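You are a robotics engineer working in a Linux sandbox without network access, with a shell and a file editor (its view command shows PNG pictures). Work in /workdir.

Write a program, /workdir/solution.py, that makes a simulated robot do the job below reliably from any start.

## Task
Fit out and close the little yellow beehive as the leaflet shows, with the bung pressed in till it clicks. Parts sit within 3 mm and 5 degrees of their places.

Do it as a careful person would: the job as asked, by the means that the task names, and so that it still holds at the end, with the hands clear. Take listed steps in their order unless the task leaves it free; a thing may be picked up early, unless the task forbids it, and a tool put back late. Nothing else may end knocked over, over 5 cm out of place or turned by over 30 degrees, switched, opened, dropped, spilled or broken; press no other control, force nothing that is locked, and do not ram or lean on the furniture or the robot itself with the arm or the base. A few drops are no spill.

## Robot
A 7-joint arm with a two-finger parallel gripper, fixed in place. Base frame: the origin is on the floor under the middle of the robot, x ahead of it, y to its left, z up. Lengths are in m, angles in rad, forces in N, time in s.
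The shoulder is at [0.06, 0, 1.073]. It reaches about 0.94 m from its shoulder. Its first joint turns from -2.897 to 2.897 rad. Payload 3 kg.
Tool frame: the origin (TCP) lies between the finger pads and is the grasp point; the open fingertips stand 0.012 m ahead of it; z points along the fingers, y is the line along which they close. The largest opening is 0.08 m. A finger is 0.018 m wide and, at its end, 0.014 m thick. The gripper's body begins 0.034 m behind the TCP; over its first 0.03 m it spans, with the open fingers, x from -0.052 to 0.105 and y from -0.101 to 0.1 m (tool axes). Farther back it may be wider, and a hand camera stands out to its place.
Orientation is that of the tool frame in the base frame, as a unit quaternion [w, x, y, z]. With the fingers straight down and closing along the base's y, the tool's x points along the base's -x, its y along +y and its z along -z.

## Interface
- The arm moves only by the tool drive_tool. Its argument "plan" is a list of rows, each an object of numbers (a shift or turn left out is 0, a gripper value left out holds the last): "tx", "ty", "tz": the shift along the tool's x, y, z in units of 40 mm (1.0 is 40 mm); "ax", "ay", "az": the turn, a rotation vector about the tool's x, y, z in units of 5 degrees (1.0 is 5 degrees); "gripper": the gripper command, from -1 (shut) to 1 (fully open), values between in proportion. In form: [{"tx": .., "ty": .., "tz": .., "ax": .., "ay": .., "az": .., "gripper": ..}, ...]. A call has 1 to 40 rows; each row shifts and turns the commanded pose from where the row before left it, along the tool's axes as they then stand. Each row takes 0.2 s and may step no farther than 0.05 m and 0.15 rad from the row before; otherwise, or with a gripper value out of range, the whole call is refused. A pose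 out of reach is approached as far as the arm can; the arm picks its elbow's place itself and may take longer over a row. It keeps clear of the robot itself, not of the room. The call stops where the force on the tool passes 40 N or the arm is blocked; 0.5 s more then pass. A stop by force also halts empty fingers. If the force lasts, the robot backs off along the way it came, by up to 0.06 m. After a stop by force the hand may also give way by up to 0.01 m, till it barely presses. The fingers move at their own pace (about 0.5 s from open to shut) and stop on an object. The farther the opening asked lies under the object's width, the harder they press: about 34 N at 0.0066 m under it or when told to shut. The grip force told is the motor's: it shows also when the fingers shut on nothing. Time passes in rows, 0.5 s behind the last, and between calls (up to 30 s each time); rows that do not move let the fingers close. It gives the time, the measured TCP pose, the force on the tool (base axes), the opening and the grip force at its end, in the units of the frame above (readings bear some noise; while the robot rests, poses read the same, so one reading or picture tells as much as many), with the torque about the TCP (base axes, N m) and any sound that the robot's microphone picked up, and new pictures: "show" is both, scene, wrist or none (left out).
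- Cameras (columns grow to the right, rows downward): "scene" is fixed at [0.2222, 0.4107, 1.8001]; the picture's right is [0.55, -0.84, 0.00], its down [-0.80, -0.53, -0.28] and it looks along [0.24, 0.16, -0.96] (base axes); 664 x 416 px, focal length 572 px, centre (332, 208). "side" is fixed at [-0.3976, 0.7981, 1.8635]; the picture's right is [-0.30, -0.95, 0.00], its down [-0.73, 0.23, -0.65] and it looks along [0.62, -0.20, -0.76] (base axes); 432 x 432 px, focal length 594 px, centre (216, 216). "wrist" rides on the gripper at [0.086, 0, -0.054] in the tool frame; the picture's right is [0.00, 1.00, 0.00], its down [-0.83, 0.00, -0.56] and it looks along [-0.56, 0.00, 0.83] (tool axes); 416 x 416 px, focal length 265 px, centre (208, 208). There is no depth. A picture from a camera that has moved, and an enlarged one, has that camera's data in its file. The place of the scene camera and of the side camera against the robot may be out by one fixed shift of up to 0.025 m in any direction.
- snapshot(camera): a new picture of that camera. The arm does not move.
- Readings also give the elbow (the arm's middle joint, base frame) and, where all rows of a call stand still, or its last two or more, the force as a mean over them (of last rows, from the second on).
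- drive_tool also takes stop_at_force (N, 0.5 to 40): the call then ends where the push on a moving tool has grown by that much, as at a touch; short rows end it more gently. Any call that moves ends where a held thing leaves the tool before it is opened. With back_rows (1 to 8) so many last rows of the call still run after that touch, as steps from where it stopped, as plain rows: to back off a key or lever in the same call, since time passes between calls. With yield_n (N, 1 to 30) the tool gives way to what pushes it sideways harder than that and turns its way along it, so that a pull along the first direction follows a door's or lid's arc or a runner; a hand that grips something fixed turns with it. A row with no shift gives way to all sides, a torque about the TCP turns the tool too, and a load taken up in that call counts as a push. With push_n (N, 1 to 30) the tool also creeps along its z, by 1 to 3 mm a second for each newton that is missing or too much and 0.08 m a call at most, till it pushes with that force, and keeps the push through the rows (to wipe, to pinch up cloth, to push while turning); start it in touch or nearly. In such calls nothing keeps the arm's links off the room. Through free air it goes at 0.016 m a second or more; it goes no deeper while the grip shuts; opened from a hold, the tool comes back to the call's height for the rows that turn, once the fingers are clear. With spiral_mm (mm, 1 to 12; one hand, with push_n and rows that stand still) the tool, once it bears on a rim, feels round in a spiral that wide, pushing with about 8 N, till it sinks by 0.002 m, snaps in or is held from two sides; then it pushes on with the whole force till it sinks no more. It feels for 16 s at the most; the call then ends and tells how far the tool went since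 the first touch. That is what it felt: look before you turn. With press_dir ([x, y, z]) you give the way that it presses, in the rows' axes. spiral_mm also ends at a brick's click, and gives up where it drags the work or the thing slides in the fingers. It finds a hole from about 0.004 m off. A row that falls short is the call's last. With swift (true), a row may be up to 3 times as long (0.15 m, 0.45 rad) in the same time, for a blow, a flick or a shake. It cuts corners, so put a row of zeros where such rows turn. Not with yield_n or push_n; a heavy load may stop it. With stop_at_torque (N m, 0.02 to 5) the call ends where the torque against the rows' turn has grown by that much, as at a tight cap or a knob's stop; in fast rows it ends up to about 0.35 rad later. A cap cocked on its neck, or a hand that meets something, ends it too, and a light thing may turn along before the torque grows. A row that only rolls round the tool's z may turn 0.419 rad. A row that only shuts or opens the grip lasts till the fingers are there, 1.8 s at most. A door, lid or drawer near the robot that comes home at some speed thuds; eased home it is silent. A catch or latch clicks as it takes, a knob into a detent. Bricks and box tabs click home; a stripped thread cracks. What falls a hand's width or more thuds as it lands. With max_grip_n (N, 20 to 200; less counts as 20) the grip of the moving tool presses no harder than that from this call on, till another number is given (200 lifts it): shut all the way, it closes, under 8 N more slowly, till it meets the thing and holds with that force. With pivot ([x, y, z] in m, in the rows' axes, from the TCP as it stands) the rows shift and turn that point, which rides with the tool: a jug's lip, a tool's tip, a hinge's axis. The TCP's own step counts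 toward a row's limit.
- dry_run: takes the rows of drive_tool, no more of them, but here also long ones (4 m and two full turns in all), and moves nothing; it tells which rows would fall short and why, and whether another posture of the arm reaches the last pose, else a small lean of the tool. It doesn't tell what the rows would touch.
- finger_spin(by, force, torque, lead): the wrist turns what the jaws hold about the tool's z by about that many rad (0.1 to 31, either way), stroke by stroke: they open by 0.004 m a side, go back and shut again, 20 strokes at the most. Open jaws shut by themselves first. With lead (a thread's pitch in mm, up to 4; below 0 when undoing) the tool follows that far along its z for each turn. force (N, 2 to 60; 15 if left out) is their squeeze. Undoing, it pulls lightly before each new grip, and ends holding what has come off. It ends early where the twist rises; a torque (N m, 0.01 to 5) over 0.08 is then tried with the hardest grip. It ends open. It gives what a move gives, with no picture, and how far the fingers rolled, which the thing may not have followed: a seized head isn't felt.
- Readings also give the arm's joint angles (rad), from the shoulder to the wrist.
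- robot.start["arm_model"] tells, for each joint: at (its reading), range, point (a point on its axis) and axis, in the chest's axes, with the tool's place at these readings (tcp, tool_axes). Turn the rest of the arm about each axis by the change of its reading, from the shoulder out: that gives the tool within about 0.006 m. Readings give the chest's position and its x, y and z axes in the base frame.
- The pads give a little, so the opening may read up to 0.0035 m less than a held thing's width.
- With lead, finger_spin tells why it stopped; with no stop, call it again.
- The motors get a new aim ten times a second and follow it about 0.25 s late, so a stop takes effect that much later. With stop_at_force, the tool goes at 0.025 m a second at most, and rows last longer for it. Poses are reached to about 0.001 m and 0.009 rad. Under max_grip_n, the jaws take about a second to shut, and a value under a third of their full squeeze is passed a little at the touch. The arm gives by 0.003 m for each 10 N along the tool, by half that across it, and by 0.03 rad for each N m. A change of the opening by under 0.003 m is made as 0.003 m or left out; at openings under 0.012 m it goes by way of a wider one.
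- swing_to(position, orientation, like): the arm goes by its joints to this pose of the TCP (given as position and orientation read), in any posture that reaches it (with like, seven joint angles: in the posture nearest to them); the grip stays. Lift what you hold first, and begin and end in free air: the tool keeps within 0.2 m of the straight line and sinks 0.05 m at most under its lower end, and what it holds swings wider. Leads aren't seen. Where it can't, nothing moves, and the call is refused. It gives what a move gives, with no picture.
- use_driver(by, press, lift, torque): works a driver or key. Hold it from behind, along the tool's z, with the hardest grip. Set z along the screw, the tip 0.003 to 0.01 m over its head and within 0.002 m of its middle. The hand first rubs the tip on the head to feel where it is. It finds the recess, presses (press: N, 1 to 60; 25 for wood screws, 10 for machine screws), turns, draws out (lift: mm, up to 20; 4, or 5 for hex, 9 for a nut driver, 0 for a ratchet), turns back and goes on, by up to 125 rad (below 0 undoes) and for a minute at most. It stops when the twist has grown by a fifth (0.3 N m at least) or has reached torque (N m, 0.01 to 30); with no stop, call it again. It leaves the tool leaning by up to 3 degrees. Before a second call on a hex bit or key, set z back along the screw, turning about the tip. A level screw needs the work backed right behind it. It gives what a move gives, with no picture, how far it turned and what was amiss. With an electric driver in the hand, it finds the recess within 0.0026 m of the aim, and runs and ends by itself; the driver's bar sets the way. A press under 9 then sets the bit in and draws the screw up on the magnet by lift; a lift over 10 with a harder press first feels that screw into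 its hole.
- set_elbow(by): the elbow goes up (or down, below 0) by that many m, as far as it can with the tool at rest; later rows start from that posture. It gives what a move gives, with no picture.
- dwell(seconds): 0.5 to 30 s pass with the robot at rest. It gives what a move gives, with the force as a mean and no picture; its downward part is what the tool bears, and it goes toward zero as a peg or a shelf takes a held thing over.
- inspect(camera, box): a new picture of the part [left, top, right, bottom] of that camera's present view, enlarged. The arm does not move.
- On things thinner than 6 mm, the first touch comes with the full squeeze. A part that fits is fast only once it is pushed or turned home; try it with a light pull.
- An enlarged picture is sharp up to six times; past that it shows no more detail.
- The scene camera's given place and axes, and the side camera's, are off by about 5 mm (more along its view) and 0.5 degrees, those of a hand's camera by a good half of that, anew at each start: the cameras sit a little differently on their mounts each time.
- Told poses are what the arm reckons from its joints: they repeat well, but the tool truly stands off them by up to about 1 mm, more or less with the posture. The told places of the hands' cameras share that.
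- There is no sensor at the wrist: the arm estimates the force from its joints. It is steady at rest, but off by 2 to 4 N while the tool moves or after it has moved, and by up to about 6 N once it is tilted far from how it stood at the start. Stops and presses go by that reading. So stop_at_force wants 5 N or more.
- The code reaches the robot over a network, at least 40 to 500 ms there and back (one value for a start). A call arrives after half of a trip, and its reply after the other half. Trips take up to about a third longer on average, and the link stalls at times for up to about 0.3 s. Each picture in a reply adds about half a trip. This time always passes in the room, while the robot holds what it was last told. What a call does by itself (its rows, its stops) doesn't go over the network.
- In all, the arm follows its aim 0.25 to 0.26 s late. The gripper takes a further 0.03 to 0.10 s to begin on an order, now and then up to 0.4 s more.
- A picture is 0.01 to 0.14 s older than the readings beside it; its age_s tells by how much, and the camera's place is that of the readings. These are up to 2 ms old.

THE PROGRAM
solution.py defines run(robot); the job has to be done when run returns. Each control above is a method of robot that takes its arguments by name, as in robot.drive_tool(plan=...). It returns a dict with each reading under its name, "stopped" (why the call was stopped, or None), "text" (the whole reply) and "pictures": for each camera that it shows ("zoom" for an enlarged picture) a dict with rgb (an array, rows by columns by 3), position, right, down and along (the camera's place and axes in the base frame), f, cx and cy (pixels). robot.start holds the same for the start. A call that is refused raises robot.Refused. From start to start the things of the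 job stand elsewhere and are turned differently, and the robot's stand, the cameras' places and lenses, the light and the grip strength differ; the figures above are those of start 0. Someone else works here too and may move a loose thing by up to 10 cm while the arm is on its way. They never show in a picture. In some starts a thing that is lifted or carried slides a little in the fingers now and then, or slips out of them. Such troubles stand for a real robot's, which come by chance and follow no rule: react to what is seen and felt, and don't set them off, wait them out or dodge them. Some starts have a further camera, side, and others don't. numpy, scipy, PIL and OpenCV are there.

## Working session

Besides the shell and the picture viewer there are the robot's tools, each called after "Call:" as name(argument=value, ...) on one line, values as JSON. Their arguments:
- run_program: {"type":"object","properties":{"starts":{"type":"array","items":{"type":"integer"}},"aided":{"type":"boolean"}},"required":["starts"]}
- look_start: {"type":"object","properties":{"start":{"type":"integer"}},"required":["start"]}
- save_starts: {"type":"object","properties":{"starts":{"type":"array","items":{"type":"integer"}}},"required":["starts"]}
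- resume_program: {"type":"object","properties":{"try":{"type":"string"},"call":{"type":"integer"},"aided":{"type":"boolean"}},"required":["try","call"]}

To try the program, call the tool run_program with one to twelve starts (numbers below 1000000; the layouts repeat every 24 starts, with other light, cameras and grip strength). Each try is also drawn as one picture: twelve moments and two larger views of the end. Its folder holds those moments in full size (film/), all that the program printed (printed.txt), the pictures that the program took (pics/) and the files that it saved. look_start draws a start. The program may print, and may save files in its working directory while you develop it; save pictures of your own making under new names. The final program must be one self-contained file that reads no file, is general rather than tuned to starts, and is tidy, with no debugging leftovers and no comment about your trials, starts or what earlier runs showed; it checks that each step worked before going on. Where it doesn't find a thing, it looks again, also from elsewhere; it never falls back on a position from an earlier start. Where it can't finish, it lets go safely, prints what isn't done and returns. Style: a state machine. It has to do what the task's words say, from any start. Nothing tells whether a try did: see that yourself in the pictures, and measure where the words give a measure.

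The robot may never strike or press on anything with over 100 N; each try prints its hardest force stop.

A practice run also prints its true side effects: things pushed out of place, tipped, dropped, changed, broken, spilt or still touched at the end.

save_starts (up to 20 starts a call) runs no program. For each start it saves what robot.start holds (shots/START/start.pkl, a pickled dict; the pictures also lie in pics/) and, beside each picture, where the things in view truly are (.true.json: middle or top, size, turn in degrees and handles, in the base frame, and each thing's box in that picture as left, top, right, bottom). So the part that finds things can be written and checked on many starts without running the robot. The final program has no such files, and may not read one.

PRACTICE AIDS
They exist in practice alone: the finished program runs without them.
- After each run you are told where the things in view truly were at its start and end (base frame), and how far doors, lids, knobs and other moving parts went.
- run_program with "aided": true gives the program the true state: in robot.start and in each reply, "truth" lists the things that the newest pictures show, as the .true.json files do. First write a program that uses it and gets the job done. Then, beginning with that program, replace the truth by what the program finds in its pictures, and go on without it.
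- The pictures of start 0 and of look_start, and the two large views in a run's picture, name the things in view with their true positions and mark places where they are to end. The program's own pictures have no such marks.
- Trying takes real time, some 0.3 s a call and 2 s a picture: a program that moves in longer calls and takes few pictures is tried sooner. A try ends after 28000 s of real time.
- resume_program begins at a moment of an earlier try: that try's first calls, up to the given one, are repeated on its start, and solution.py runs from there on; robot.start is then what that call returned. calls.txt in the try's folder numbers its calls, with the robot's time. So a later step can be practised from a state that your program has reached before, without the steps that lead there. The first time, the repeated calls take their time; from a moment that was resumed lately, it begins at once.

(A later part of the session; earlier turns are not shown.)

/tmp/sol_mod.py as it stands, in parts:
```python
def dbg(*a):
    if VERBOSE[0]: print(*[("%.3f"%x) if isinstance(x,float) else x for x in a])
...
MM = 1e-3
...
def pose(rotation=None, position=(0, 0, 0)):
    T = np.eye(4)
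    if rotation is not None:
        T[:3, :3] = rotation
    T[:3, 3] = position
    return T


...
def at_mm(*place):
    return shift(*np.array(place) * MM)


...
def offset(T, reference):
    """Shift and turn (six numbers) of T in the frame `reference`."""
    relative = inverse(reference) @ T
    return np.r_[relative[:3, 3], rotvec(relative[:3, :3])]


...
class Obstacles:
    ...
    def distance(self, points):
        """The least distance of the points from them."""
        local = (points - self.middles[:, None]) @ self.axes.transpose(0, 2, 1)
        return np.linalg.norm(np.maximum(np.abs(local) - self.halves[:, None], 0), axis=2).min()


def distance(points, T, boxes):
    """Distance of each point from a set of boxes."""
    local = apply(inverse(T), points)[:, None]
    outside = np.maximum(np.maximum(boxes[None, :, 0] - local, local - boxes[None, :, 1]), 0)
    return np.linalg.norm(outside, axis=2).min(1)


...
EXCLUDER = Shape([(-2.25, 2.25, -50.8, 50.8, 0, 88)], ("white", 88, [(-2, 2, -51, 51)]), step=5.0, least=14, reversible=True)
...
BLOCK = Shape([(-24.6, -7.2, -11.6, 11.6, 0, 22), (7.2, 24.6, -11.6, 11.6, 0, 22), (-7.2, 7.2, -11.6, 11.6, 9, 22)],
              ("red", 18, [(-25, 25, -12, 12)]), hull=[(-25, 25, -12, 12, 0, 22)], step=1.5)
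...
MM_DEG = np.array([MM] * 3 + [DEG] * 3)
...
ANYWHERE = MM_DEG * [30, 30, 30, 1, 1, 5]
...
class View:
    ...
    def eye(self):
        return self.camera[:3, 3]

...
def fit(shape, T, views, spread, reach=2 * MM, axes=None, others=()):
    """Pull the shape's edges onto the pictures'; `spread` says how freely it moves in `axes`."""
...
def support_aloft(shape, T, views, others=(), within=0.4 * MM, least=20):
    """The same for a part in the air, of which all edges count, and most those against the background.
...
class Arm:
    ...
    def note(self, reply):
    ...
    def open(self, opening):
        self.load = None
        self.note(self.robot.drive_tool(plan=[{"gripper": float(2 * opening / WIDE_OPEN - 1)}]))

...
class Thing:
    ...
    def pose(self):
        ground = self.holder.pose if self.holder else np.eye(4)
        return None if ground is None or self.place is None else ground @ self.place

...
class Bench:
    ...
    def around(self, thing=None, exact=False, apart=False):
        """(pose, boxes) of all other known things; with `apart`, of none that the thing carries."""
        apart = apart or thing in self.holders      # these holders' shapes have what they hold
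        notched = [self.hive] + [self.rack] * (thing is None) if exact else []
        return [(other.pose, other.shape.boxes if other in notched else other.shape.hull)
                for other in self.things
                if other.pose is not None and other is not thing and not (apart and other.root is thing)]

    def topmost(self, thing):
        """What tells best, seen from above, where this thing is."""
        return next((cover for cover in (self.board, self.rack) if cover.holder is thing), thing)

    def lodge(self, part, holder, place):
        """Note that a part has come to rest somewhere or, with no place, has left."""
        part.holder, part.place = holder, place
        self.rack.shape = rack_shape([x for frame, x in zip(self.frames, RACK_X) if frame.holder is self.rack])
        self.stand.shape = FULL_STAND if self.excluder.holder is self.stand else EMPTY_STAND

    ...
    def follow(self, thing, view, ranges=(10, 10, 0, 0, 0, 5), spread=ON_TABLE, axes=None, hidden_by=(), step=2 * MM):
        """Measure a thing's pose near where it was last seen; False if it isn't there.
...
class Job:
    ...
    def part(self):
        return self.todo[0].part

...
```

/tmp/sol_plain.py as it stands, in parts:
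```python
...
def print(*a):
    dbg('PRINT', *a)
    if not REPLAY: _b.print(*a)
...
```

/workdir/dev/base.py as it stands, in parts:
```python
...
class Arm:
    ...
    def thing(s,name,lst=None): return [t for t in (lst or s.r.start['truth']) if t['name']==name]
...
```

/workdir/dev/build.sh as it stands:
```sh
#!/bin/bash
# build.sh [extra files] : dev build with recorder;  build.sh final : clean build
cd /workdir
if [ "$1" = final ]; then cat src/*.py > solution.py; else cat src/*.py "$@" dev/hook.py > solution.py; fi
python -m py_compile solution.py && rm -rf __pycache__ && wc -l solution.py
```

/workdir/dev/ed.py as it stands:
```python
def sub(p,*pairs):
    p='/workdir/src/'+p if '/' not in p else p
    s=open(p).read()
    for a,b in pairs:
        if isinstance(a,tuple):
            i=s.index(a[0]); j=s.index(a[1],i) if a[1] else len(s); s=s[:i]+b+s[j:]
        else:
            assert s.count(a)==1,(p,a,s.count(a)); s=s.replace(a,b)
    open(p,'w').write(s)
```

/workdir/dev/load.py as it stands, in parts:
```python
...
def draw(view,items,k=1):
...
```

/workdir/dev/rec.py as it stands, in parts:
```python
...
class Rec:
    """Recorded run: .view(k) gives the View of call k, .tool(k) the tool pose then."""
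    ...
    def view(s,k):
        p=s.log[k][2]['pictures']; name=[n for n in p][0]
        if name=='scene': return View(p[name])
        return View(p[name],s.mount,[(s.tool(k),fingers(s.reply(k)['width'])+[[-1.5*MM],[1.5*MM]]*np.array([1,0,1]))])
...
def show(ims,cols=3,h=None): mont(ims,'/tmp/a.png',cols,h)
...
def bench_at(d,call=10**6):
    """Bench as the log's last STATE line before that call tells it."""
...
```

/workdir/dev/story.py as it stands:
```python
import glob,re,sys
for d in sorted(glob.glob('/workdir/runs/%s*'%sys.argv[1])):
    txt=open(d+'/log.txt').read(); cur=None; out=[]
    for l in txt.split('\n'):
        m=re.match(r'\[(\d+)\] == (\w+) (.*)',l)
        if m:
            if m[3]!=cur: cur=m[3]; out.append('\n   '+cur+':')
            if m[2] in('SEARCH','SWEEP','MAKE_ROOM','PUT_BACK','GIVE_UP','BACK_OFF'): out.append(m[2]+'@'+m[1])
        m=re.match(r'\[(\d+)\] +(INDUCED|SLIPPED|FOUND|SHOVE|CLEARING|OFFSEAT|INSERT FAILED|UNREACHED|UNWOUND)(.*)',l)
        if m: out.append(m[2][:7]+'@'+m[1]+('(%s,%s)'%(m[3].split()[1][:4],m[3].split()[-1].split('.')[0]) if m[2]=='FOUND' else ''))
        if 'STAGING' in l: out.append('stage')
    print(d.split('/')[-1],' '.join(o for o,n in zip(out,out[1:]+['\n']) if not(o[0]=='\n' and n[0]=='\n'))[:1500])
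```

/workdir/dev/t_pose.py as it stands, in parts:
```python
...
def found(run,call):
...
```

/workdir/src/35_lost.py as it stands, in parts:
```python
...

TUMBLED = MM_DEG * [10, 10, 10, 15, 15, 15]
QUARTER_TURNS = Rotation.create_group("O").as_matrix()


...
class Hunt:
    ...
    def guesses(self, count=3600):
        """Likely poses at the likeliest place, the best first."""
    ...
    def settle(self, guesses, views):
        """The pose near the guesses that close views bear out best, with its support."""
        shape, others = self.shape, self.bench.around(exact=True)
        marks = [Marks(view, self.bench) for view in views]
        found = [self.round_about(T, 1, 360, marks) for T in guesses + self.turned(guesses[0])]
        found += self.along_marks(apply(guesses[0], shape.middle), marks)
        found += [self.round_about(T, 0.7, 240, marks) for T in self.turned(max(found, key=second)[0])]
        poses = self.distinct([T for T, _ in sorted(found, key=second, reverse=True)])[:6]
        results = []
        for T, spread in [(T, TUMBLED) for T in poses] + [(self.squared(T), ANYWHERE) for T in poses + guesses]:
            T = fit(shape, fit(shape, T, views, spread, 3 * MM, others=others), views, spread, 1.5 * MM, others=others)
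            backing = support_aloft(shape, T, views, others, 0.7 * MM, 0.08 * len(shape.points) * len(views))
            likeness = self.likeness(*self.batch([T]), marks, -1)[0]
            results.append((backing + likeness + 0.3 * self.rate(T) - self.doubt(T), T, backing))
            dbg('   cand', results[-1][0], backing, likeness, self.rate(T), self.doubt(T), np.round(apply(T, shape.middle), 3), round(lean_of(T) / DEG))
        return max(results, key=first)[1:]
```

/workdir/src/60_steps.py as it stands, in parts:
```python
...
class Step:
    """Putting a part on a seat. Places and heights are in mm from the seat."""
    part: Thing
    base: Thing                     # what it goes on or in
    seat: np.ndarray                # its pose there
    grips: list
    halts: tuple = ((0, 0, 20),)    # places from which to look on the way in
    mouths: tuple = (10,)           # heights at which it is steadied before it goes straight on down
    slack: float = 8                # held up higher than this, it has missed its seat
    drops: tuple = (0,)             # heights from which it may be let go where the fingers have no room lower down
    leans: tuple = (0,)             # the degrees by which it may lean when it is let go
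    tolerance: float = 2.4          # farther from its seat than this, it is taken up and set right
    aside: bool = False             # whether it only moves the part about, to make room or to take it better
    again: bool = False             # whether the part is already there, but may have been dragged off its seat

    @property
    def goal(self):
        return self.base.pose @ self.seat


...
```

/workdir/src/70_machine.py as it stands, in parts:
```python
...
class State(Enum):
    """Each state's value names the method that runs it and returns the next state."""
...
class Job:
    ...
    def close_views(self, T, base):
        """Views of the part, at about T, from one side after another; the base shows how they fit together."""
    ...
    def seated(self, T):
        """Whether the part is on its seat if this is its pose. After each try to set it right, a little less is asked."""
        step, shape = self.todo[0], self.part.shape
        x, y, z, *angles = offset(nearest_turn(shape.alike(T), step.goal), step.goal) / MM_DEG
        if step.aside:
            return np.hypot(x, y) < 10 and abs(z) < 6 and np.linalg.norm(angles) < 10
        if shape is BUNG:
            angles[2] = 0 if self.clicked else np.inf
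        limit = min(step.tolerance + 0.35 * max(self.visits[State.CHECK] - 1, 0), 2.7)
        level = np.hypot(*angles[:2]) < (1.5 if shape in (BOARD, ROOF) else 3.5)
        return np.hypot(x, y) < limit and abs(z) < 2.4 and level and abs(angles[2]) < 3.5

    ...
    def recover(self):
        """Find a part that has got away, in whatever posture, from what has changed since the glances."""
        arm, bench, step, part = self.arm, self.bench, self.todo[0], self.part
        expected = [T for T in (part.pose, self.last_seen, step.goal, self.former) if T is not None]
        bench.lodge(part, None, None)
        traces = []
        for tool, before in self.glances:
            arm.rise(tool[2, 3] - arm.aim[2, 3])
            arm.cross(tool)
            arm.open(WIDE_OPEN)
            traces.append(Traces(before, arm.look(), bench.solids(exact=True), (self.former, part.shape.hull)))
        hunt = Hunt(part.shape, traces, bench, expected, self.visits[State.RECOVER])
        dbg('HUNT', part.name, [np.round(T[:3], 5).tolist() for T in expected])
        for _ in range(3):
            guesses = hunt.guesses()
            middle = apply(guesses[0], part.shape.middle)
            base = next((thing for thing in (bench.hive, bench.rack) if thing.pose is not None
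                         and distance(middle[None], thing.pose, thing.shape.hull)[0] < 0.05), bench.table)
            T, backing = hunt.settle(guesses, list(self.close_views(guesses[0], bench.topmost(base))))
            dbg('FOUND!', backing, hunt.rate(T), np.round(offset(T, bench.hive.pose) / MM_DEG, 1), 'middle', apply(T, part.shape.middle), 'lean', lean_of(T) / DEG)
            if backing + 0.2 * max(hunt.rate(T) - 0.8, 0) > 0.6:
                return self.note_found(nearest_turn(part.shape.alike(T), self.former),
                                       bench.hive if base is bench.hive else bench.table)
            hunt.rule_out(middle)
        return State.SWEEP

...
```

```bash
cd /workdir/dev; ./rng 036_start48 40 115 130 | grep -v cand; ./rng 036_start59 600 712 130 | grep -v "find \|HUNT"
```

```text
[41] shut 4.200 [-0.03 -0.11 -0.29 0.01 -0.05 -0.06] [-0.8 -0.2 3.7]
[47] held 0.925 [ 0.2 -0.1 0.1 0 0.3 0.1]
[47] follow hive body 0.933 [ 0 0.2 0.4 0 0 0 ] seen 0.572
[52] mouth True [-0.1 -0.1 94. -0.1 0.2 0.2]
[54] down False [ 0.1 -2.1 0 -0.1 0.2 0.2] [ 1.5 2. -0.2]
[58] follow hive body 0.971 [-0.1 -0.2 0.1 -0.1 0.1 0 ] seen 0.772
[58] CHECK queen excluder 0.791 [ 0.1 0.2 0 -0.1 0.1 0.2] rival 0.853 [ 0.8 1.7 5.2 -0.4 1. 0.4]
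[60] follow hive body 0.962 [-0.3 -0.1 -0.5 0 0 0. ] seen 0.915
[60] CHECK queen excluder 0.833 [ 0.3 2.6 0 0 0.1 0.2] rival 0.738 [ 6.5 -5.4 8.7 -2.1 0.2 1.7]
[62] follow hive body 0.982 [-0.4 0.1 -1. 0 0 0 ] seen 0.675
[62] CHECK queen excluder 0.665 [ 0.2 2.6 -0.2 0.1 0 0.1] rival 0.587 [ 5.6 -3.9 7.5 -1.3 0.2 1.5]
[62] OFFSEAT!
[62] == RECOVER queen excluder
[70] HUNT queen excluder [[[0.70619, 0.70802, 0.00211, 0.48806], [-0.70802, 0.70619, 0.00071, 0.56498], [-0.00098, -0.00199, 1.0, 
[72] follow hive body 0.909 [-0.2 0.2 -0.5 0 0 0 ] seen 0.703
[76] follow hive body 0.972 [-0.3 -0.1 -0.2 0 0 -0.1] seen 0.618
[78] follow hive body 0.943 [ 0.2 -0.1 0.2 0 0. 0 ] seen 0.867
[78] FOUND! 0.594 0.369 [45.6 -0.3 9. 0.1 0.3 0.3] middle [0.4877 0.5652 0.7932] lean 0.317
[80] adjust crown board 0.000 [ 0 0 0 0 0. -0.]
[83] adjust crown board 0.000 [ 0 0 0 0 0. -0.]
[86] adjust crown board 0.000 [ 0 0 0 0 0 -0.]
[86] FOUND! 0.458 0.469 [ 240.3 -114.1 21.2 125.7 4.2 -125.9] middle [0.5117 0.3765 0.7615] lean 89.856
[88] follow crown board 0.976 [ 0.2 -0.5 -0.5 0 0 0 ] seen 0.744
[90] adjust crown board 0.000 [ 0 0. 0 0 0 0.]
[92] adjust crown board 0.000 [ 0 0 0 0 0 0.]
[92] FOUND! 0.416 -0.016 [-462.4 -284.2 28.3 -127.1 -14.5 113.4] middle [-0.103 0.7554 0.7646] lean 96.401
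[92] == SWEEP queen excluder
[92] == RECOVER queen excluder
[99] HUNT queen excluder [[[0.70967, 0.70452, 0.00329, 0.48679], [-0.70453, 0.70968, -0.00081, 0.56353], [-0.00291, -0.00174, 0.99
[101] adjust crown board 0.000 [ 0 0 0 0 0 0.]
[104] adjust crown board 0.000 [ 0 0 0 0 0 0.]
[106] adjust crown board 0.000 [ 0 0 0 0 0 0.]
[106] FOUND! 0.512 0.556 [ 240. -113.6 19.9 125.4 4.2 -125. ] middle [0.5115 0.3766 0.7601] lean 90.084
[108] follow hive body 0.973 [ 0.4 0 0.5 0 0 0 ] seen 0.731
[111] follow hive body 0.973 [-0.6 -0.2 -0.4 0 0 -0.1] seen 0.608
[113] follow hive body 0.970 [-0.3 -0.3 -0.4 0 0 -0.1] seen 0.862
[113] FOUND! 0.912 0.384 [45.8 -0.9 9.1 0.1 0.1 0.2] middle [0.4877 0.5645 0.7937] lean 0.131
[113] == GLANCE feeder

[600] SLIPPED [ 23. -77. 127.]
[600] == SLIPPED entrance block
[601] == RECOVER entrance block
[610] adjust crown board 0.000 [0 0 0 0. 0 -0.]
[612] adjust crown board 0.963 [-0.2 -0.8 -0.1 0 0. 0.3]
[614] adjust crown board 0.000 [ 0 0. 0 0 0 -0.]
[614] cand 0.890 0.455 0.2328 0.674 0.000 [0.454 0.437 0.753] 87
[614] cand 0.706 0.414 0.1892 0.678 0.100 [0.454 0.437 0.753] 177
[614] cand 0.750 0.438 0.1503 0.693 0.045 [0.451 0.436 0.75 ] 2
[614] cand 0.815 0.464 0.1509 0.665 0.000 [0.454 0.436 0.753] 90
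[614] cand 0.508 0.369 0.06116 0.592 0.100 [0.457 0.437 0.763] 148
[614] cand 0.365 0.338 0.0745 0.520 0.204 [0.455 0.436 0.764] 119
[614] cand 0.961 0.508 0.2527 0.671 0.000 [0.454 0.436 0.754] 90
[614] cand 0.671 0.393 0.1726 0.686 0.100 [0.455 0.436 0.753] 180
[614] cand 0.725 0.362 0.1554 0.690 0.000 [0.452 0.435 0.752] 0
[614] cand 0.824 0.471 0.1531 0.666 0.000 [0.454 0.436 0.753] 90
[614] cand 0.253 0.210 -0.01239 0.519 0.100 [0.457 0.438 0.761] 178
[614] cand 0.311 0.179 -0.01976 0.506 0.000 [0.455 0.437 0.763] 93
[614] cand 0.555 0.330 0.11707 0.693 0.100 [0.454 0.435 0.751] 179
[614] cand 0.584 0.294 0.0824 0.694 0.000 [0.454 0.434 0.753] 1
[614] cand 0.649 0.360 0.0916 0.658 0.000 [0.453 0.434 0.754] 88
[614] cand 0.818 0.402 0.2153 0.670 0.000 [0.453 0.434 0.752] 91
[614] cand 0.276 0.146 -0.05493 0.617 0.000 [0.457 0.433 0.757] 1
[614] cand 0.455 0.232 0.02567 0.658 0.000 [0.456 0.433 0.756] 91
[614] cand 0.228 0.125 -0.06128 0.547 0.000 [0.457 0.433 0.758] 88
[614] cand 0.308 0.192 -0.06177 0.593 0.000 [0.454 0.434 0.759] 89
[614] FOUND! 0.508 0.671 [ 72.8 -113.5 13.2 -62.8 -78.6 78.9] middle [0.454 0.436 0.7536] lean 90.120
[617] adjust crown board 0.000 [ 0 0. 0 0 0 0.]
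[620] adjust crown board 0.000 [ 0 0. 0 0 0 0.]
[622] adjust crown board 0.000 [ 0 0. 0 0 0 -0.]
[622] cand 0.438 0.276 0.1015 0.201 0.000 [0.691 0.264 0.76 ] 69
[622] cand 0.470 0.291 0.1252 0.180 0.000 [0.69 0.265 0.761] 21
[622] cand 0.084 0.301 0.128 0.197 0.403 [0.685 0.271 0.759] 148
[622] cand 0.050 0.331 0.08887 0.099 0.400 [0.695 0.261 0.761] 49
[622] cand 0.447 0.294 0.09875 0.183 0.000 [0.695 0.26 0.76 ] 69
[622] cand 0.405 0.271 0.09155 0.141 0.000 [0.688 0.267 0.762] 69
[622] cand -0.028 0.037 -0.0995 0.114 0.000 [0.691 0.264 0.76 ] 89
[622] cand 0.010 0.070 -0.0883 0.095 0.000 [0.691 0.265 0.76 ] 1
[622] cand -0.102 0.056 -0.0793 0.071 0.100 [0.686 0.27 0.761] 179
[622] cand -0.332 0.045 -0.06665 -0.034 0.300 [0.694 0.261 0.762] 85
[622] cand -0.030 0.047 -0.1004 0.078 0.000 [0.695 0.26 0.761] 89
[622] cand -0.028 0.051 -0.10376 0.084 0.000 [0.687 0.268 0.761] 89
[622] cand -0.221 0.070 -0.0674 0.209 0.286 [0.681 0.25 0.748] 179
[622] cand 0.055 0.046 -0.0762 0.283 0.000 [0.682 0.25 0.75 ] 1
[622] cand 0.031 0.038 -0.0873 0.267 0.000 [0.68 0.25 0.754] 89
[622] cand 0.065 0.073 -0.0873 0.267 0.000 [0.678 0.251 0.752] 92
[622] cand 0.048 0.030 -0.0696 0.294 0.000 [0.675 0.267 0.754] 2
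[622] cand 0.066 0.042 -0.0622 0.288 0.000 [0.675 0.262 0.753] 1
[622] cand 0.061 0.032 -0.06107 0.300 0.000 [0.677 0.266 0.751] 0
[622] cand 0.047 0.041 -0.0719 0.261 0.000 [0.677 0.253 0.754] 89
[622] cand 0.144 0.036 -0.07355 0.103 -0.150 [0.693 0.264 0.75 ] 0
[622] cand 0.144 0.036 -0.07355 0.103 -0.150 [0.693 0.264 0.75 ] 0
[622] FOUND! 0.291 0.180 [349.3 -65.7 9.6 21.3 2.1 -0.8] middle [0.69 0.2651 0.7609] lean 21.431
[624] adjust crown board 0.000 [ 0 0 0 0 0 0.]
[626] adjust crown board 0.000 [ 0 0 0 0 0 0.]
[628] adjust crown board 0.000 [0 0 0. 0 0. -0.]
[628] cand 0.462 0.332 0.17 -0.134 0.000 [0.755 0.33 0.778] 53
[628] cand 0.392 0.381 0.1503 -0.132 0.100 [0.756 0.33 0.779] 132
[628] cand 0.270 0.310 0.09906 -0.131 0.100 [0.756 0.33 0.778] 140
[628] cand 0.530 0.463 0.12195 -0.182 0.000 [0.734 0.338 0.789] 99
[628] cand 0.392 0.362 0.07495 -0.149 0.000 [0.757 0.334 0.776] 60
[628] cand 0.121 0.282 0.1406 -0.023 0.295 [0.688 0.274 0.756] 161
[628] cand -0.006 0.126 -0.06726 -0.217 0.000 [0.754 0.329 0.778] 85
[628] cand -0.052 0.141 -0.04852 -0.149 0.100 [0.756 0.331 0.777] 174
[628] cand -0.034 0.179 -0.05426 -0.194 0.100 [0.755 0.33 0.779] 177
[628] cand -0.026 0.163 -0.03946 -0.499 0.000 [0.733 0.339 0.788] 90
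[628] cand -0.008 0.118 -0.0908 -0.118 0.000 [0.756 0.334 0.776] 86
[628] cand -0.077 0.085 -0.0527 -0.030 0.100 [0.688 0.273 0.756] 180
[628] cand -0.049 0.052 -0.0598 0.197 0.100 [0.702 0.282 0.756] 178
[628] cand 0.083 0.073 -0.0504 0.202 0.000 [0.704 0.281 0.756] 1
[628] cand 0.037 0.046 -0.0681 0.196 0.000 [0.702 0.283 0.755] 93
[628] cand 0.005 0.023 -0.0645 0.155 0.000 [0.708 0.281 0.759] 87
[628] cand -0.036 0.014 -0.0802 0.102 0.000 [0.699 0.288 0.762] 88
[628] cand -0.073 0.040 -0.07153 0.192 0.100 [0.691 0.291 0.754] 180
[628] cand -0.080 0.035 -0.0714 0.186 0.100 [0.689 0.289 0.756] 179
[628] cand 0.012 0.033 -0.07477 0.179 0.000 [0.69 0.291 0.757] 90
[628] FOUND! 0.463 -0.182 [328.8 2.5 49.6 -56.8 99.3 83.2] middle [0.7341 0.3385 0.7888] lean 99.488
[628] == SWEEP entrance block
[632] == GLANCE entrance block
[638] == CHOOSE entrance block
[638] plan 1.452 [ 1.7 0 21. ] tilt -16 entry [ 0 0. 0 0. 0 -0.] drop 0.000 STAGING [ 300. -101. -1. 0 0. 45.] lean 0.000
[642] follow entrance block 0.655 [-2.3 0 0 0. 0 -0.4] seen 1.000
[644] follow entrance block 0.682 [-2. -0.6 0 0 0 0.1] seen 1.000
[655] shut 21.600 [-0.39 0.37 -0.44 -0.24 0.09 -0.05] [-0.2 1.2 0.1]
[663] HELD1 0.738 [-2.1 -0.1 -0.1 0.1 0 0 ]
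[672] mouth True [ 0.4 -0.4 10.1 0.1 0 0.1]
[673] down False [ 0.6 -0.6 0.7 0.2 0 0.1] [-0.9 0.6 0.6]
[675] == CHOOSE entrance block
[675] plan 1.567 [0 -6.8 23.8] tilt 28 entry [0 0 0 0. 0 0.] drop 0.000
[680] far entrance block 0.608 [-6. 0.1 0 0 0 -0.1] 0.351
[680] follow entrance block 0.608 [-6. 0.1 0 0 0 -0.1] seen 1.000
[682] follow entrance block 0.489 [-0.2 -1.6 0 0 0 0.1] seen 1.000
[682] == SEARCH entrance block
[686] == CHOOSE entrance block
[686] plan 1.573 [0 -6.8 23.8] tilt 28 entry [0 0 0 0. 0 0.] drop 0.000
[691] follow entrance block 0.533 [ 0.1 0 0 0. 0 -0.8] seen 1.000
[691] == SEARCH entrance block
[695] == RECOVER entrance block
[704] adjust crown board 0.000 [0 0 0 0. 0 -0.]
[706] adjust crown board 0.000 [0 0 0 0. 0 -0.]
[709] adjust crown board 0.000 [ 0 0. 0 0 0 0.]
[709] cand 1.624 0.848 0.4795 0.989 0.000 [0.627 0.279 0.752] 91
[709] cand 1.301 0.692 0.3125 0.988 0.000 [0.627 0.279 0.752] 89
[709] cand 1.292 0.554 0.291 0.989 -0.150 [0.627 0.279 0.752] 5
[709] cand 1.025 0.517 0.3098 0.991 0.100 [0.627 0.279 0.752] 175
[709] cand 0.669 0.435 0.098 0.939 0.145 [0.629 0.279 0.76 ] 117
[709] cand 0.517 0.437 0.138 0.653 0.254 [0.619 0.276 0.766] 61
[709] cand 1.627 0.853 0.4766 0.990 0.000 [0.627 0.279 0.752] 90
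[709] cand 1.311 0.694 0.3193 0.990 0.000 [0.627 0.279 0.752] 90
[709] cand 1.239 0.515 0.2708 1.008 -0.150 [0.627 0.279 0.752] 0
[709] cand 0.969 0.476 0.291 1.007 0.100 [0.627 0.279 0.752] 179
[709] cand 0.718 0.303 0.1178 0.990 0.000 [0.629 0.279 0.755] 91
[709] cand 0.186 0.137 -0.05075 0.565 0.070 [0.62 0.275 0.764] 87
[709] cand 1.226 0.532 0.2395 1.015 -0.150 [0.627 0.278 0.752] 0
[709] cand 0.958 0.491 0.2632 1.015 0.100 [0.627 0.278 0.753] 180
[709] cand 1.585 0.840 0.4487 0.991 0.000 [0.627 0.279 0.752] 90
[709] cand 1.300 0.682 0.321 0.991 0.000 [0.627 0.279 0.752] 90
[709] cand 0.464 0.220 -0.04074 0.950 0.000 [0.627 0.281 0.757] 1
[709] cand 0.354 0.157 -0.0511 0.827 0.000 [0.626 0.281 0.762] 1
[709] cand 0.495 0.212 -0.00522 0.961 0.000 [0.625 0.281 0.758] 90
[709] cand 0.352 0.164 -0.065 0.846 0.000 [0.627 0.281 0.76 ] 91
[709] cand 1.228 0.535 0.2388 1.015 -0.150 [0.627 0.278 0.752] 0
[709] cand 0.801 0.285 0.0765 0.965 -0.150 [0.632 0.279 0.751] 0
[709] cand 1.228 0.535 0.2388 1.015 -0.150 [0.627 0.278 0.752] 0
[709] cand 0.801 0.285 0.0765 0.965 -0.150 [0.632 0.279 0.751] 0
[709] FOUND! 0.853 0.990 [ 303.4 -112. 11.3 41.4 -101.2 -100.6] middle [0.6273 0.279 0.7522] lean 90.271
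[709] == CHOOSE entrance block
[709] == MAKE_ROOM entrance block
[709] SHOVE! [ 330. -72. 16. -159. 66. 23.] [-31. 0 0.]
```

```bash
cd /workdir/dev; cat > /tmp/t.py <<'EOF'
from t_pose import *
ims=[]
b,p,step=found('036_start59',614); r=Rec('036_start59'); T=step.part.pose
for k in (610,612,614):
    v=r.view(k); F=fit(BLOCK,T,[v],ANYWHERE*[1,1,.01,1,1,1],2*MM); print(k,v.size,v.f,v.grain,support_aloft(BLOCK,T,[v],(),.7*MM),support_aloft(BLOCK,F,[v],(),.7*MM),offset(F,T)/MM_DEG); ims.append(draw(v,[(BLOCK,T)],2))
b=bench_at('036_start48',58); r=Rec('036_start48'); G=b.hive.pose@at_mm(46,0,10)
for k in (58,60,62):
    v=r.view(k); b.follow(b.hive,v); G=b.hive.pose@at_mm(46,-0.5,10); ims.append(draw(v,[(EXCLUDER,G,b.around(b.excluder,True))],2))
show(ims,3,560)
EOF
PYTHONPATH=.:$PYTHONPATH python /tmp/t.py
```

```text
610 [416 416] 387.3 2.9691472 0.29915222446536244 0.5270958412889792 [-0.9724 -0.0085 -0.2916  0.0422  0.323  -0.1525]
612 [416 416] 346.8 3.0108838 0.6104209904434494 0.6769437194557233 [-0.0806  0.0181 -0.5808  0.2108  0.2123  0.1289]
614 [416 416] 381.7 2.5121822 0.8994555252862263 0.8990810170949223 [ 0.0247  0.0092 -0.0003  0.1458  0.0254  0.0441]
follow hive body 0.971 [-0.   0.1  0.4 -0.1  0.   0. ] seen 0.772
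follow hive body 0.962 [-0.3 -0.2 -0.4 -0.   0.   0. ] seen 0.910
follow hive body 0.982 [-0.2  0.1 -0.4 -0.   0.   0. ] seen 0.675
```

View /tmp/a.png

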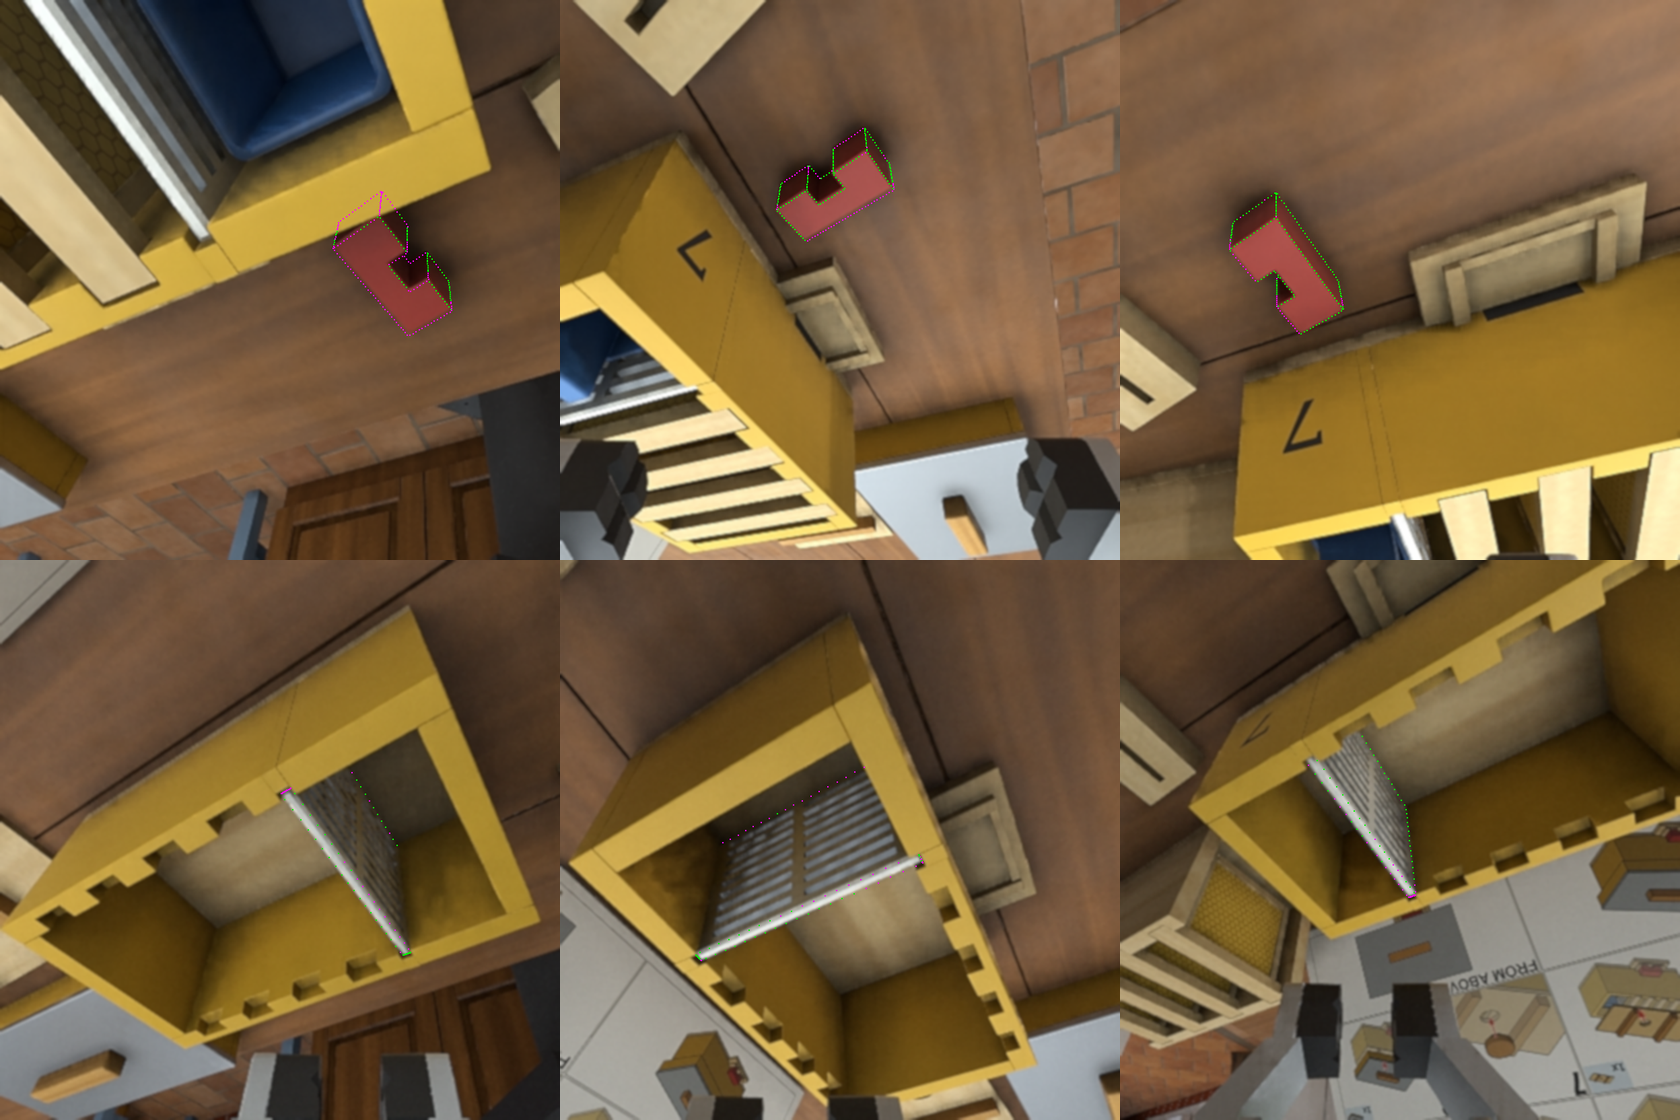

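```bash
cd /workdir/dev; cat > /tmp/e.py <<'EOF'
from ed import sub
sub('70_machine.py',
("""            base = next((thing for thing in (bench.hive, bench.rack) if thing.pose is not None
                         and distance(middle[None], thing.pose, thing.shape.hull)[0] < 0.05), bench.table)
            T, backing = hunt.settle(guesses, list(self.close_views(guesses[0], bench.topmost(base))))
""","""            base = next((bench.topmost(thing) for thing in (bench.hive, bench.rack) if thing.pose is not None
                         and distance(middle[None], thing.pose, thing.shape.hull)[0] < 0.05), bench.table)
            T, backing = hunt.settle(guesses, list(self.close_views(guesses[0], base)))
"""),
("bench.hive if base is bench.hive else bench.table)","bench.hive if base.root is bench.hive else bench.table)"),
("limit = min(step.tolerance + 0.35 * max(self.visits[State.CHECK] - 1, 0), 2.7)",
 "limit = max(step.tolerance, min(step.tolerance + 0.35 * (self.visits[State.CHECK] - 1), 2.7))"))
sub('60_steps.py',
("    tolerance: float = 2.4          # farther from its seat than this, it is taken up and set right",
 "    tolerance: float = 3.5          # seen farther from its seat than this, it is set right; most seats guide it home"))
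sub('35_lost.py',
("""        return max(results, key=first)[1:]
""","""        _, T, backing = max(results, key=first)
        singly = [support_aloft(shape, fit(shape, T, [view], ARM_PLAY, 1.5 * MM, others=others), [view], others, 0.7 * MM,
                                0.08 * len(shape.points)) for view in views]
        dbg('   singly', backing, singly)
        return T, max(backing, np.mean(singly) - 0.05)
"""),
("TUMBLED = MM_DEG * [10, 10, 10, 15, 15, 15]\n","TUMBLED = MM_DEG * [10, 10, 10, 15, 15, 15]\nARM_PLAY = MM_DEG * [0.7, 0.7, 0.7, 0.1, 0.1, 0.1]     # by how much views from different sides may disagree\n"))
EOF
PYTHONPATH=.:$PYTHONPATH python /tmp/e.py; cat t_hunt.py
```

```text
from rec import *
import os
NAME={'queen excluder':'queen excluder','feeder':'bee feeder','entrance block':'entrance block','crown board':'crown board','bung':'feed hole bung','roof':'hive roof'}
def cases(d):
    R=Rec(d); lines=R.txt.split('\n'); out=[]
    def call(l): return int(l[1:l.index(']')])
    for i,l in enumerate(lines):
        if '== RECOVER' in l: out.append((R,d,i,call(l),l.split('RECOVER ')[1]))
    return out
def run_case(R,d,i,k,name,verbose=False,draw_it=False):
    lines=R.txt.split('\n'); call=lambda l:int(l[1:l.index(']')])
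    gs=max(j for j in range(i) if ' STATE ' in lines[j]); P=R.pics()
    gl=[p for p in P if p<=call(lines[gs])][-2:]
    b=bench_at(d,k); part=[t for t in b.things if t.name==name][0]; former=part.pose
    st=[s for s in leaflet_steps(b) if s.part is part]
    h=[l for l in lines[i:] if ' HUNT ' in l]
    if h: expected=[pose(Rotation.from_matrix(np.array(T)[:,:3]).as_matrix(),np.array(T)[:,3]) for T in eval(h[0][h[0].index('[[['):])]
    else: expected=[former,st[0].goal]
    f=[l for l in lines[i:] if 'FOUND!' in l]
    after=[p for p in P if p>k][:2]; close=[p for p in P if after[1]<p<=(call(f[0]) if f else 10**6)][:3]
    b.lodge(part,None,None); t=time.time()
    traces=[Traces(R.view(a),R.view(c),b.solids(exact=True),(former,part.shape.hull)) for a,c in zip(gl,after)]
    hunt=Hunt(part.shape,traces,b,expected); t1=time.time(); G=hunt.guesses(); t2=time.time()
    views=[R.view(c) for c in close]
    for v in views:
        if b.follow(b.topmost(b.hive),v,(8,8,0,0,0,3),BENEATH) if distance(apply(G[0],part.shape.middle)[None],b.hive.pose,HIVE.hull)[0]<.05 and False else 0: pass
    VERBOSE[0]=verbose; T,backing=hunt.settle(G,views); VERBOSE[0]=False
    mid=apply(T,part.shape.middle)
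    tr=None
    for kk in (close[-1],after[1]):
        ts=R.truth(kk,NAME.get(name,'comb frame' if 'comb' in name else name))
        if ts:
            known=[apply(t.pose,t.shape.middle) for t in b.things if t.shape is part.shape and t.pose is not None]
            tr=max(ts,key=lambda t:min([np.linalg.norm(t['centre']-p) for p in known]+[9])); break
    e=lambda T:np.linalg.norm(apply(T,part.shape.middle)-tr['centre'])*1000 if tr else -1
    ln=lean_of(T)/DEG
    ok=tr and e(T)<4 and abs(ln-tr['tilt'])<6
    print('ok ' if ok else 'BAD',d,k,name[:12],'guess %.0f mm r%.2f'%(e(G[0]),hunt.rate(G[0])),'final %.1f mm lean %d/%s b%.2f r%.2f'%(e(T),ln,tr and tr['tilt'],backing,hunt.rate(T)),'at',np.round(apply(inverse(b.hive.pose),tr['centre'])*1000) if tr else '','t %.0f %.0f %.0f'%(t1-t,t2-t1,time.time()-t2),flush=True)
    if verbose or 1:
        from t_pose import tell
        steps=leaflet_steps(b); step=[s for s in steps if s.part is part][0]; b.lodge(part,b.table,inverse(b.table.pose)@nearest_turn(part.shape.alike(T),former))
        if os.environ.get("PLAN"): tell(b,Planner(b,steps),step)
    if draw_it:
        oth=b.around(exact=True)
        show([np.uint8(np.clip(np.dstack([x.evidence]*3)*180+75,0,255)) for x in traces]+[draw(traces[0].view,[(part.shape,G[0],oth)])]+[draw(v,[(part.shape,T,oth)]) for v in views],3,400)
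    return locals()
VERBOSE[0]=False
if __name__=='__main__':
    for a in sys.argv[1:]:
        d,_,k=a.partition(':')
        for c in cases(d):
            if not k or int(k)==c[3]:
                try: run_case(*c,verbose=bool(k),draw_it=bool(k))
                except Exception as e:
                    if k: raise
                    print('ERR',d,c[3],repr(e)[:80])
```

```bash
cd /workdir/dev; (timeout 570 python t_hunt.py 036_start59 036_start50 036_start52 > /tmp/c1.txt 2>&1 &); timeout 570 python t_hunt.py 036_start48 036_start60 036_start62 036_start61| cut -c1-130; cut -c1-130 /tmp/c1.txt
```

```text
ok  036_start48 62 queen exclud guess 17 mm r0.61 final 1.9 mm lean 0/0 b0.74 r0.36 at [47. -1. 54.] t 6 5 31
BAD 036_start48 92 queen exclud guess 189 mm r0.69 final 174.7 mm lean 75/0 b0.19 r0.49 at [47. -1. 54.] t 6 4 28
ok  036_start48 143 feeder guess 9 mm r0.75 final 1.2 mm lean 18/19 b0.78 r0.69 at [147. -14.  55.] t 6 6 39
ok  036_start48 238 comb frame 1 guess 40 mm r0.64 final 0.9 mm lean 0/0 b0.86 r0.37 at [167.  35.  42.] t 6 4 37
ok  036_start48 316 comb frame 2 guess 6 mm r0.69 final 1.3 mm lean 0/0 b0.80 r0.60 at [-22.  -2.  67.] t 6 5 37
ok  036_start48 394 comb frame 3 guess 28 mm r0.67 final 0.9 mm lean 0/0 b0.87 r0.61 at [155.  18.  42.] t 6 4 36
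ok  036_start48 517 entrance blo guess 4 mm r0.38 final 0.9 mm lean 1/0 b0.85 r0.36 at [131. -46.  11.] t 6 6 36
ok  036_start48 761 bung guess 4 mm r0.47 final 1.3 mm lean 2/0 b0.82 r0.42 at [129. -63.   9.] t 6 7 31
BAD 036_start60 231 comb frame 2 guess 206 mm r0.40 final 204.1 mm lean 0/0 b0.24 r0.01 at [37.  2. 67.] t 6 5 36
ok  036_start60 406 entrance blo guess 2 mm r0.77 final 1.2 mm lean 0/0 b0.86 r0.72 at [  12. -130.   11.] t 6 6 39
ok  036_start60 622 roof guess 15 mm r0.41 final 1.4 mm lean 0/0 b0.88 r0.29 at [-277.  -93.   28.] t 6 6 44
ok  036_start59 84 feeder guess 5 mm r0.63 final 0.9 mm lean 89/90 b0.74 r0.60 at [268. -81.  21.] t 5 6 39
ok  036_start59 242 feeder guess 29 mm r0.79 final 0.9 mm lean 0/0 b0.82 r0.73 at [247.  29.  44.] t 6 7 40
ok  036_start59 405 comb frame 2 guess 41 mm r0.59 final 1.0 mm lean 29/30 b0.95 r0.22 at [200.  51. 106.] t 6 4 37
ok  036_start59 477 comb frame 3 guess 6 mm r0.61 final 1.0 mm lean 0/0 b0.85 r0.58 at [ 67.   2. 140.] t 6 5 36
ok  036_start59 601 entrance blo guess 3 mm r0.74 final 1.0 mm lean 91/90 b0.86 r0.66 at [  61. -115.   12.] t 6 6 35
ok  036_start59 695 entrance blo guess 2 mm r1.04 final 0.4 mm lean 90/90 b0.85 r0.99 at [ 295. -104.   11.] t 7 7 39
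ok  036_start59 725 entrance blo guess 2 mm r0.87 final 0.9 mm lean 91/90 b0.83 r0.81 at [ 276. -116.   11.] t 6 7 38
ok  036_start59 754 entrance blo guess 2 mm r0.78 final 0.9 mm lean 90/90 b0.85 r0.72 at [ 256. -131.   11.] t 6 7 38
ok  036_start59 780 entrance blo guess 2 mm r0.71 final 1.1 mm lean 90/90 b0.86 r0.64 at [ 238. -145.   11.] t 7 7 37
ok  036_start59 808 entrance blo guess 2 mm r0.48 final 0.7 mm lean 90/90 b0.84 r0.43 at [ 252. -161.   11.] t 6 7 36
ok  036_start59 834 entrance blo guess 3 mm r0.58 final 0.7 mm lean 89/90 b0.86 r0.50 at [ 271. -145.   11.] t 7 7 38
```

```bash
cd /workdir/dev; cat mk.sh; ls ../runs | tail -30 | tr '\n' ' '; ls ../runs/036_start61; sed -n '300,304p' ../runs/036_start61/calls.txt | cut -c1-200; pgrep -fa t_hunt
```

```text
#!/bin/bash
# mk.sh RUN testfile : solution = src + test, with Arm made from the recorded start of RUN
cd /workdir; python - "$1" <<'P'
import pickle,numpy as np,glob,sys
s=pickle.load(open(glob.glob('/workdir/runs/%s*/rec00.pkl'%sys.argv[1])[0],'rb'))[0][2]
p={k:(np.asarray(v).tolist() if k!='rgb' else None) for k,v in s['pictures']['wrist'].items()}
d={k:np.asarray(s[k]).tolist() for k in ('chest position','chest axes')}
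d['arm_model']={k:np.asarray(v).tolist() for k,v in s['arm_model'].items()}; d['pictures']={'wrist':p}
open('/tmp/t0.py','w').write('''
START0=%r
START0["pictures"]["wrist"]["rgb"]=np.zeros((416,416,3))
np.set_printoptions(precision=4,suppress=True)
def dbg(*a): print(*a)
def mkarm(robot):
    robot.start={**START0,**robot.start,'pictures':START0['pictures'],'arm_model':START0['arm_model']}
    return Arm(robot)
'''%d)
P
cat src/*.py /tmp/t0.py $2 > solution.py
030_start33 031_start33 032_start36 032_start37 032_start38 032_start39 033_start2 033_start36 033_start38 033_start39 034_start10 034_start11 034_start12 034_start36 034_start4 034_start6 035_start10 035_start49 035_start53 035_start55 035_start56 035_start57 036_start48 036_start50 036_start51 036_start52 036_start59 036_start60 036_start61 036_start62 calls.txt
film
film.png
log.txt
pics
printed.txt
rec00.pkl
rec01.pkl
rec02.pkl
solution.py
300 582.6 s set_elbow
301 582.7 s snapshot
302 583.8 s drive_tool
303 583.8 s inspect
304 589.5 s drive_tool
```

```bash
cd /workdir/dev; cat > mkres.py <<'EOF'
# mkres.py RUN CALL [found] : /tmp/res.py, which takes up a recorded try at that call
from t_pose import *
run,k=sys.argv[1],int(sys.argv[2]); R=Rec(run); s=R.log[0][2]
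if len(sys.argv)>3: b,p,step=found(run,k); name=step.part.name
else:
    b=bench_at(run,k); name=[m for m in re.finditer(r'\[(\d+)\] == \w+ (.*)',R.txt) if int(m[1])<=k][-1][2]
p={kk:(np.asarray(v).tolist() if kk!='rgb' else None) for kk,v in s['pictures']['wrist'].items()}
d={kk:np.asarray(s[kk]).tolist() for kk in ('chest position','chest axes','position','orientation','width','elbow','force','joint angles')}
d['arm_model']={kk:np.asarray(v).tolist() for kk,v in s['arm_model'].items()}; d['pictures']={'wrist':p}
st=[(t.name,t.holder and t.holder.name,None if t.place is None else t.place.tolist()) for t in [b.table,*b.things]]
open('/tmp/res.py','w').write('''
START0=%r
START0["pictures"]["wrist"]["rgb"]=np.zeros((416,416,3))
_init=Job.__init__
def _init2(self,robot):
    now=robot.start; robot.start=START0; robot.log[0]=('start',{},START0); _init(self,robot)
    arm,b=self.arm,self.bench; arm.note(robot.dwell(seconds=0.5)); arm.aim=arm.tool; arm.mount=np.array(%r)
    dbg('mount', np.round(offset(arm.mount, np.eye(4)) / MM_DEG, 2))
    names={t.name:t for t in [b.table,*b.things]}
    for n,h,T in %r: b.lodge(names[n],names.get(h),None if T is None else np.array(T))
    b.extent=np.array(%r)
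    while self.todo[0].part.name!=%r: self.todo.pop(0)
    self.todo[:]=self.todo[:STEPS]
STEPS=%s
Job.__init__=_init2
Job.find_hive=lambda self: State.GLANCE
'''%(d,b.arm.mount.tolist(),st,b.extent.tolist(),name,__import__('os').environ.get('STEPS','1')))
print(name)
EOF
python mkres.py 036_start61 334 found; ./build.sh /tmp/res.py
```

```text
entrance block
2366 solution.py
```

Call:
resume_program(try="036_start61", call=334, aided=true)

```text
start 61: the program ran to its end; ended at 1152 s after 195 calls; force stops 0; side effects: none; picture: runs/037_start61/film.png
truly, at the start (base frame, m): comb frame middle [0.56, 0.504, 0.797], turned -50.0 degrees; comb frame middle [0.59, 0.468, 0.797], turned -50.0 degrees; comb frame middle [0.62, 0.432, 0.797], turned -50.0 degrees; comb frame middle [0.65, 0.396, 0.797], turned -50.0 degrees; queen excluder middle [0.453, 0.395, 0.789], turned -51.0 degrees; bee feeder middle [0.53, 0.31, 0.784], turned -54.0 degrees; entrance block middle [0.596, 0.247, 0.751], turned 61.0 degrees; crown board middle [0.232, 0.827, 0.75], turned -45.0 degrees; hive roof middle [0.082, 0.744, 0.768], turned 138.0 degrees; feed hole bung middle [0.706, 0.349, 0.749], turned -173.0 degrees
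truly, at the end (base frame, m): comb frame middle [0.329, 0.655, 0.797], turned -45.0 degrees; comb frame middle [0.353, 0.631, 0.797], turned -45.0 degrees; comb frame middle [0.377, 0.607, 0.797], turned -45.0 degrees; comb frame middle [0.401, 0.582, 0.797], turned -45.0 degrees; queen excluder middle [0.418, 0.565, 0.794], turned -45.0 degrees; bee feeder middle [0.437, 0.547, 0.794], turned -45.0 degrees; entrance block middle [0.313, 0.567, 0.761], turned 135.0 degrees; crown board middle [0.232, 0.827, 0.75], turned -45.0 degrees; hive roof middle [0.082, 0.744, 0.768], turned 138.0 degrees; feed hole bung middle [0.706, 0.349, 0.749], turned -173.0 degrees; mating hive body middle [0.373, 0.585, 0.79], turned -45.0 degrees; excluder holder middle [0.436, 0.411, 0.751], turned -51.0 degrees; beehive leaflet middle [0.554, 0.766, 0.873], turned -45.0 degrees; frame holder middle [0.605, 0.45, 0.79], turned -50.0 degrees
```

```bash
cd /workdir/dev; python story.py 037; python mkres.py 036_start62 581 found; ./build.sh /tmp/res.py
```

```text
037_start61 
   entrance block: MAKE_ROOM@8 CLEARIN@8 
   entrance block: stage FOUND@105(0.85,89) stage FOUND@155(0.91,0)
bung
2366 solution.py
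```

Call:
resume_program(try="036_start62", call=581, aided=true)

```text
start 62: the program ran to its end; ended at 2068 s after 200 calls; force stops 0; side effects: none; picture: runs/038_start62/film.png
truly, at the start (base frame, m): comb frame middle [0.277, 0.566, 0.797], turned 136.0 degrees; comb frame middle [0.243, 0.599, 0.797], turned 136.0 degrees; comb frame middle [0.209, 0.631, 0.797], turned 136.0 degrees; comb frame middle [0.175, 0.664, 0.797], turned 136.0 degrees; queen excluder middle [0.363, 0.688, 0.789], turned 123.0 degrees; bee feeder middle [0.295, 0.783, 0.784], turned 6.0 degrees; entrance block middle [0.082, 0.547, 0.751], turned 168.0 degrees; crown board middle [0.552, 0.17, 0.75], turned -134.0 degrees; hive roof middle [0.705, 0.339, 0.768], turned 142.0 degrees; feed hole bung middle [0.18, 0.766, 0.749], turned -132.0 degrees; beehive leaflet middle [0.259, 0.33, 0.873], turned 135.0 degrees; mating hive body middle [0.44, 0.511, 0.79], turned 135.0 degrees; frame holder middle [0.226, 0.615, 0.79], turned 136.0 degrees; excluder holder middle [0.362, 0.69, 0.751], turned 123.0 degrees
truly, at the end (base frame, m): comb frame middle [0.485, 0.442, 0.797], turned 135.0 degrees; comb frame middle [0.461, 0.466, 0.797], turned 135.0 degrees; comb frame middle [0.437, 0.49, 0.797], turned 135.0 degrees; comb frame middle [0.412, 0.513, 0.797], turned 135.0 degrees; queen excluder middle [0.394, 0.531, 0.794], turned 135.0 degrees; bee feeder middle [0.376, 0.55, 0.794], turned -45.0 degrees; entrance block middle [0.5, 0.529, 0.761], turned 135.0 degrees; crown board middle [0.429, 0.499, 0.85], turned -45.0 degrees; hive roof middle [0.705, 0.339, 0.768], turned 142.0 degrees; feed hole bung middle [0.429, 0.499, 0.849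], turned 146.0 degrees; mating hive body middle [0.441, 0.511, 0.79], turned 135.0 degrees; beehive leaflet middle [0.259, 0.329, 0.873], turned 135.0 degrees; excluder holder middle [0.362, 0.69, 0.751], turned 123.0 degrees; frame holder middle [0.226, 0.616, 0.79], turned 137.0 degrees
```

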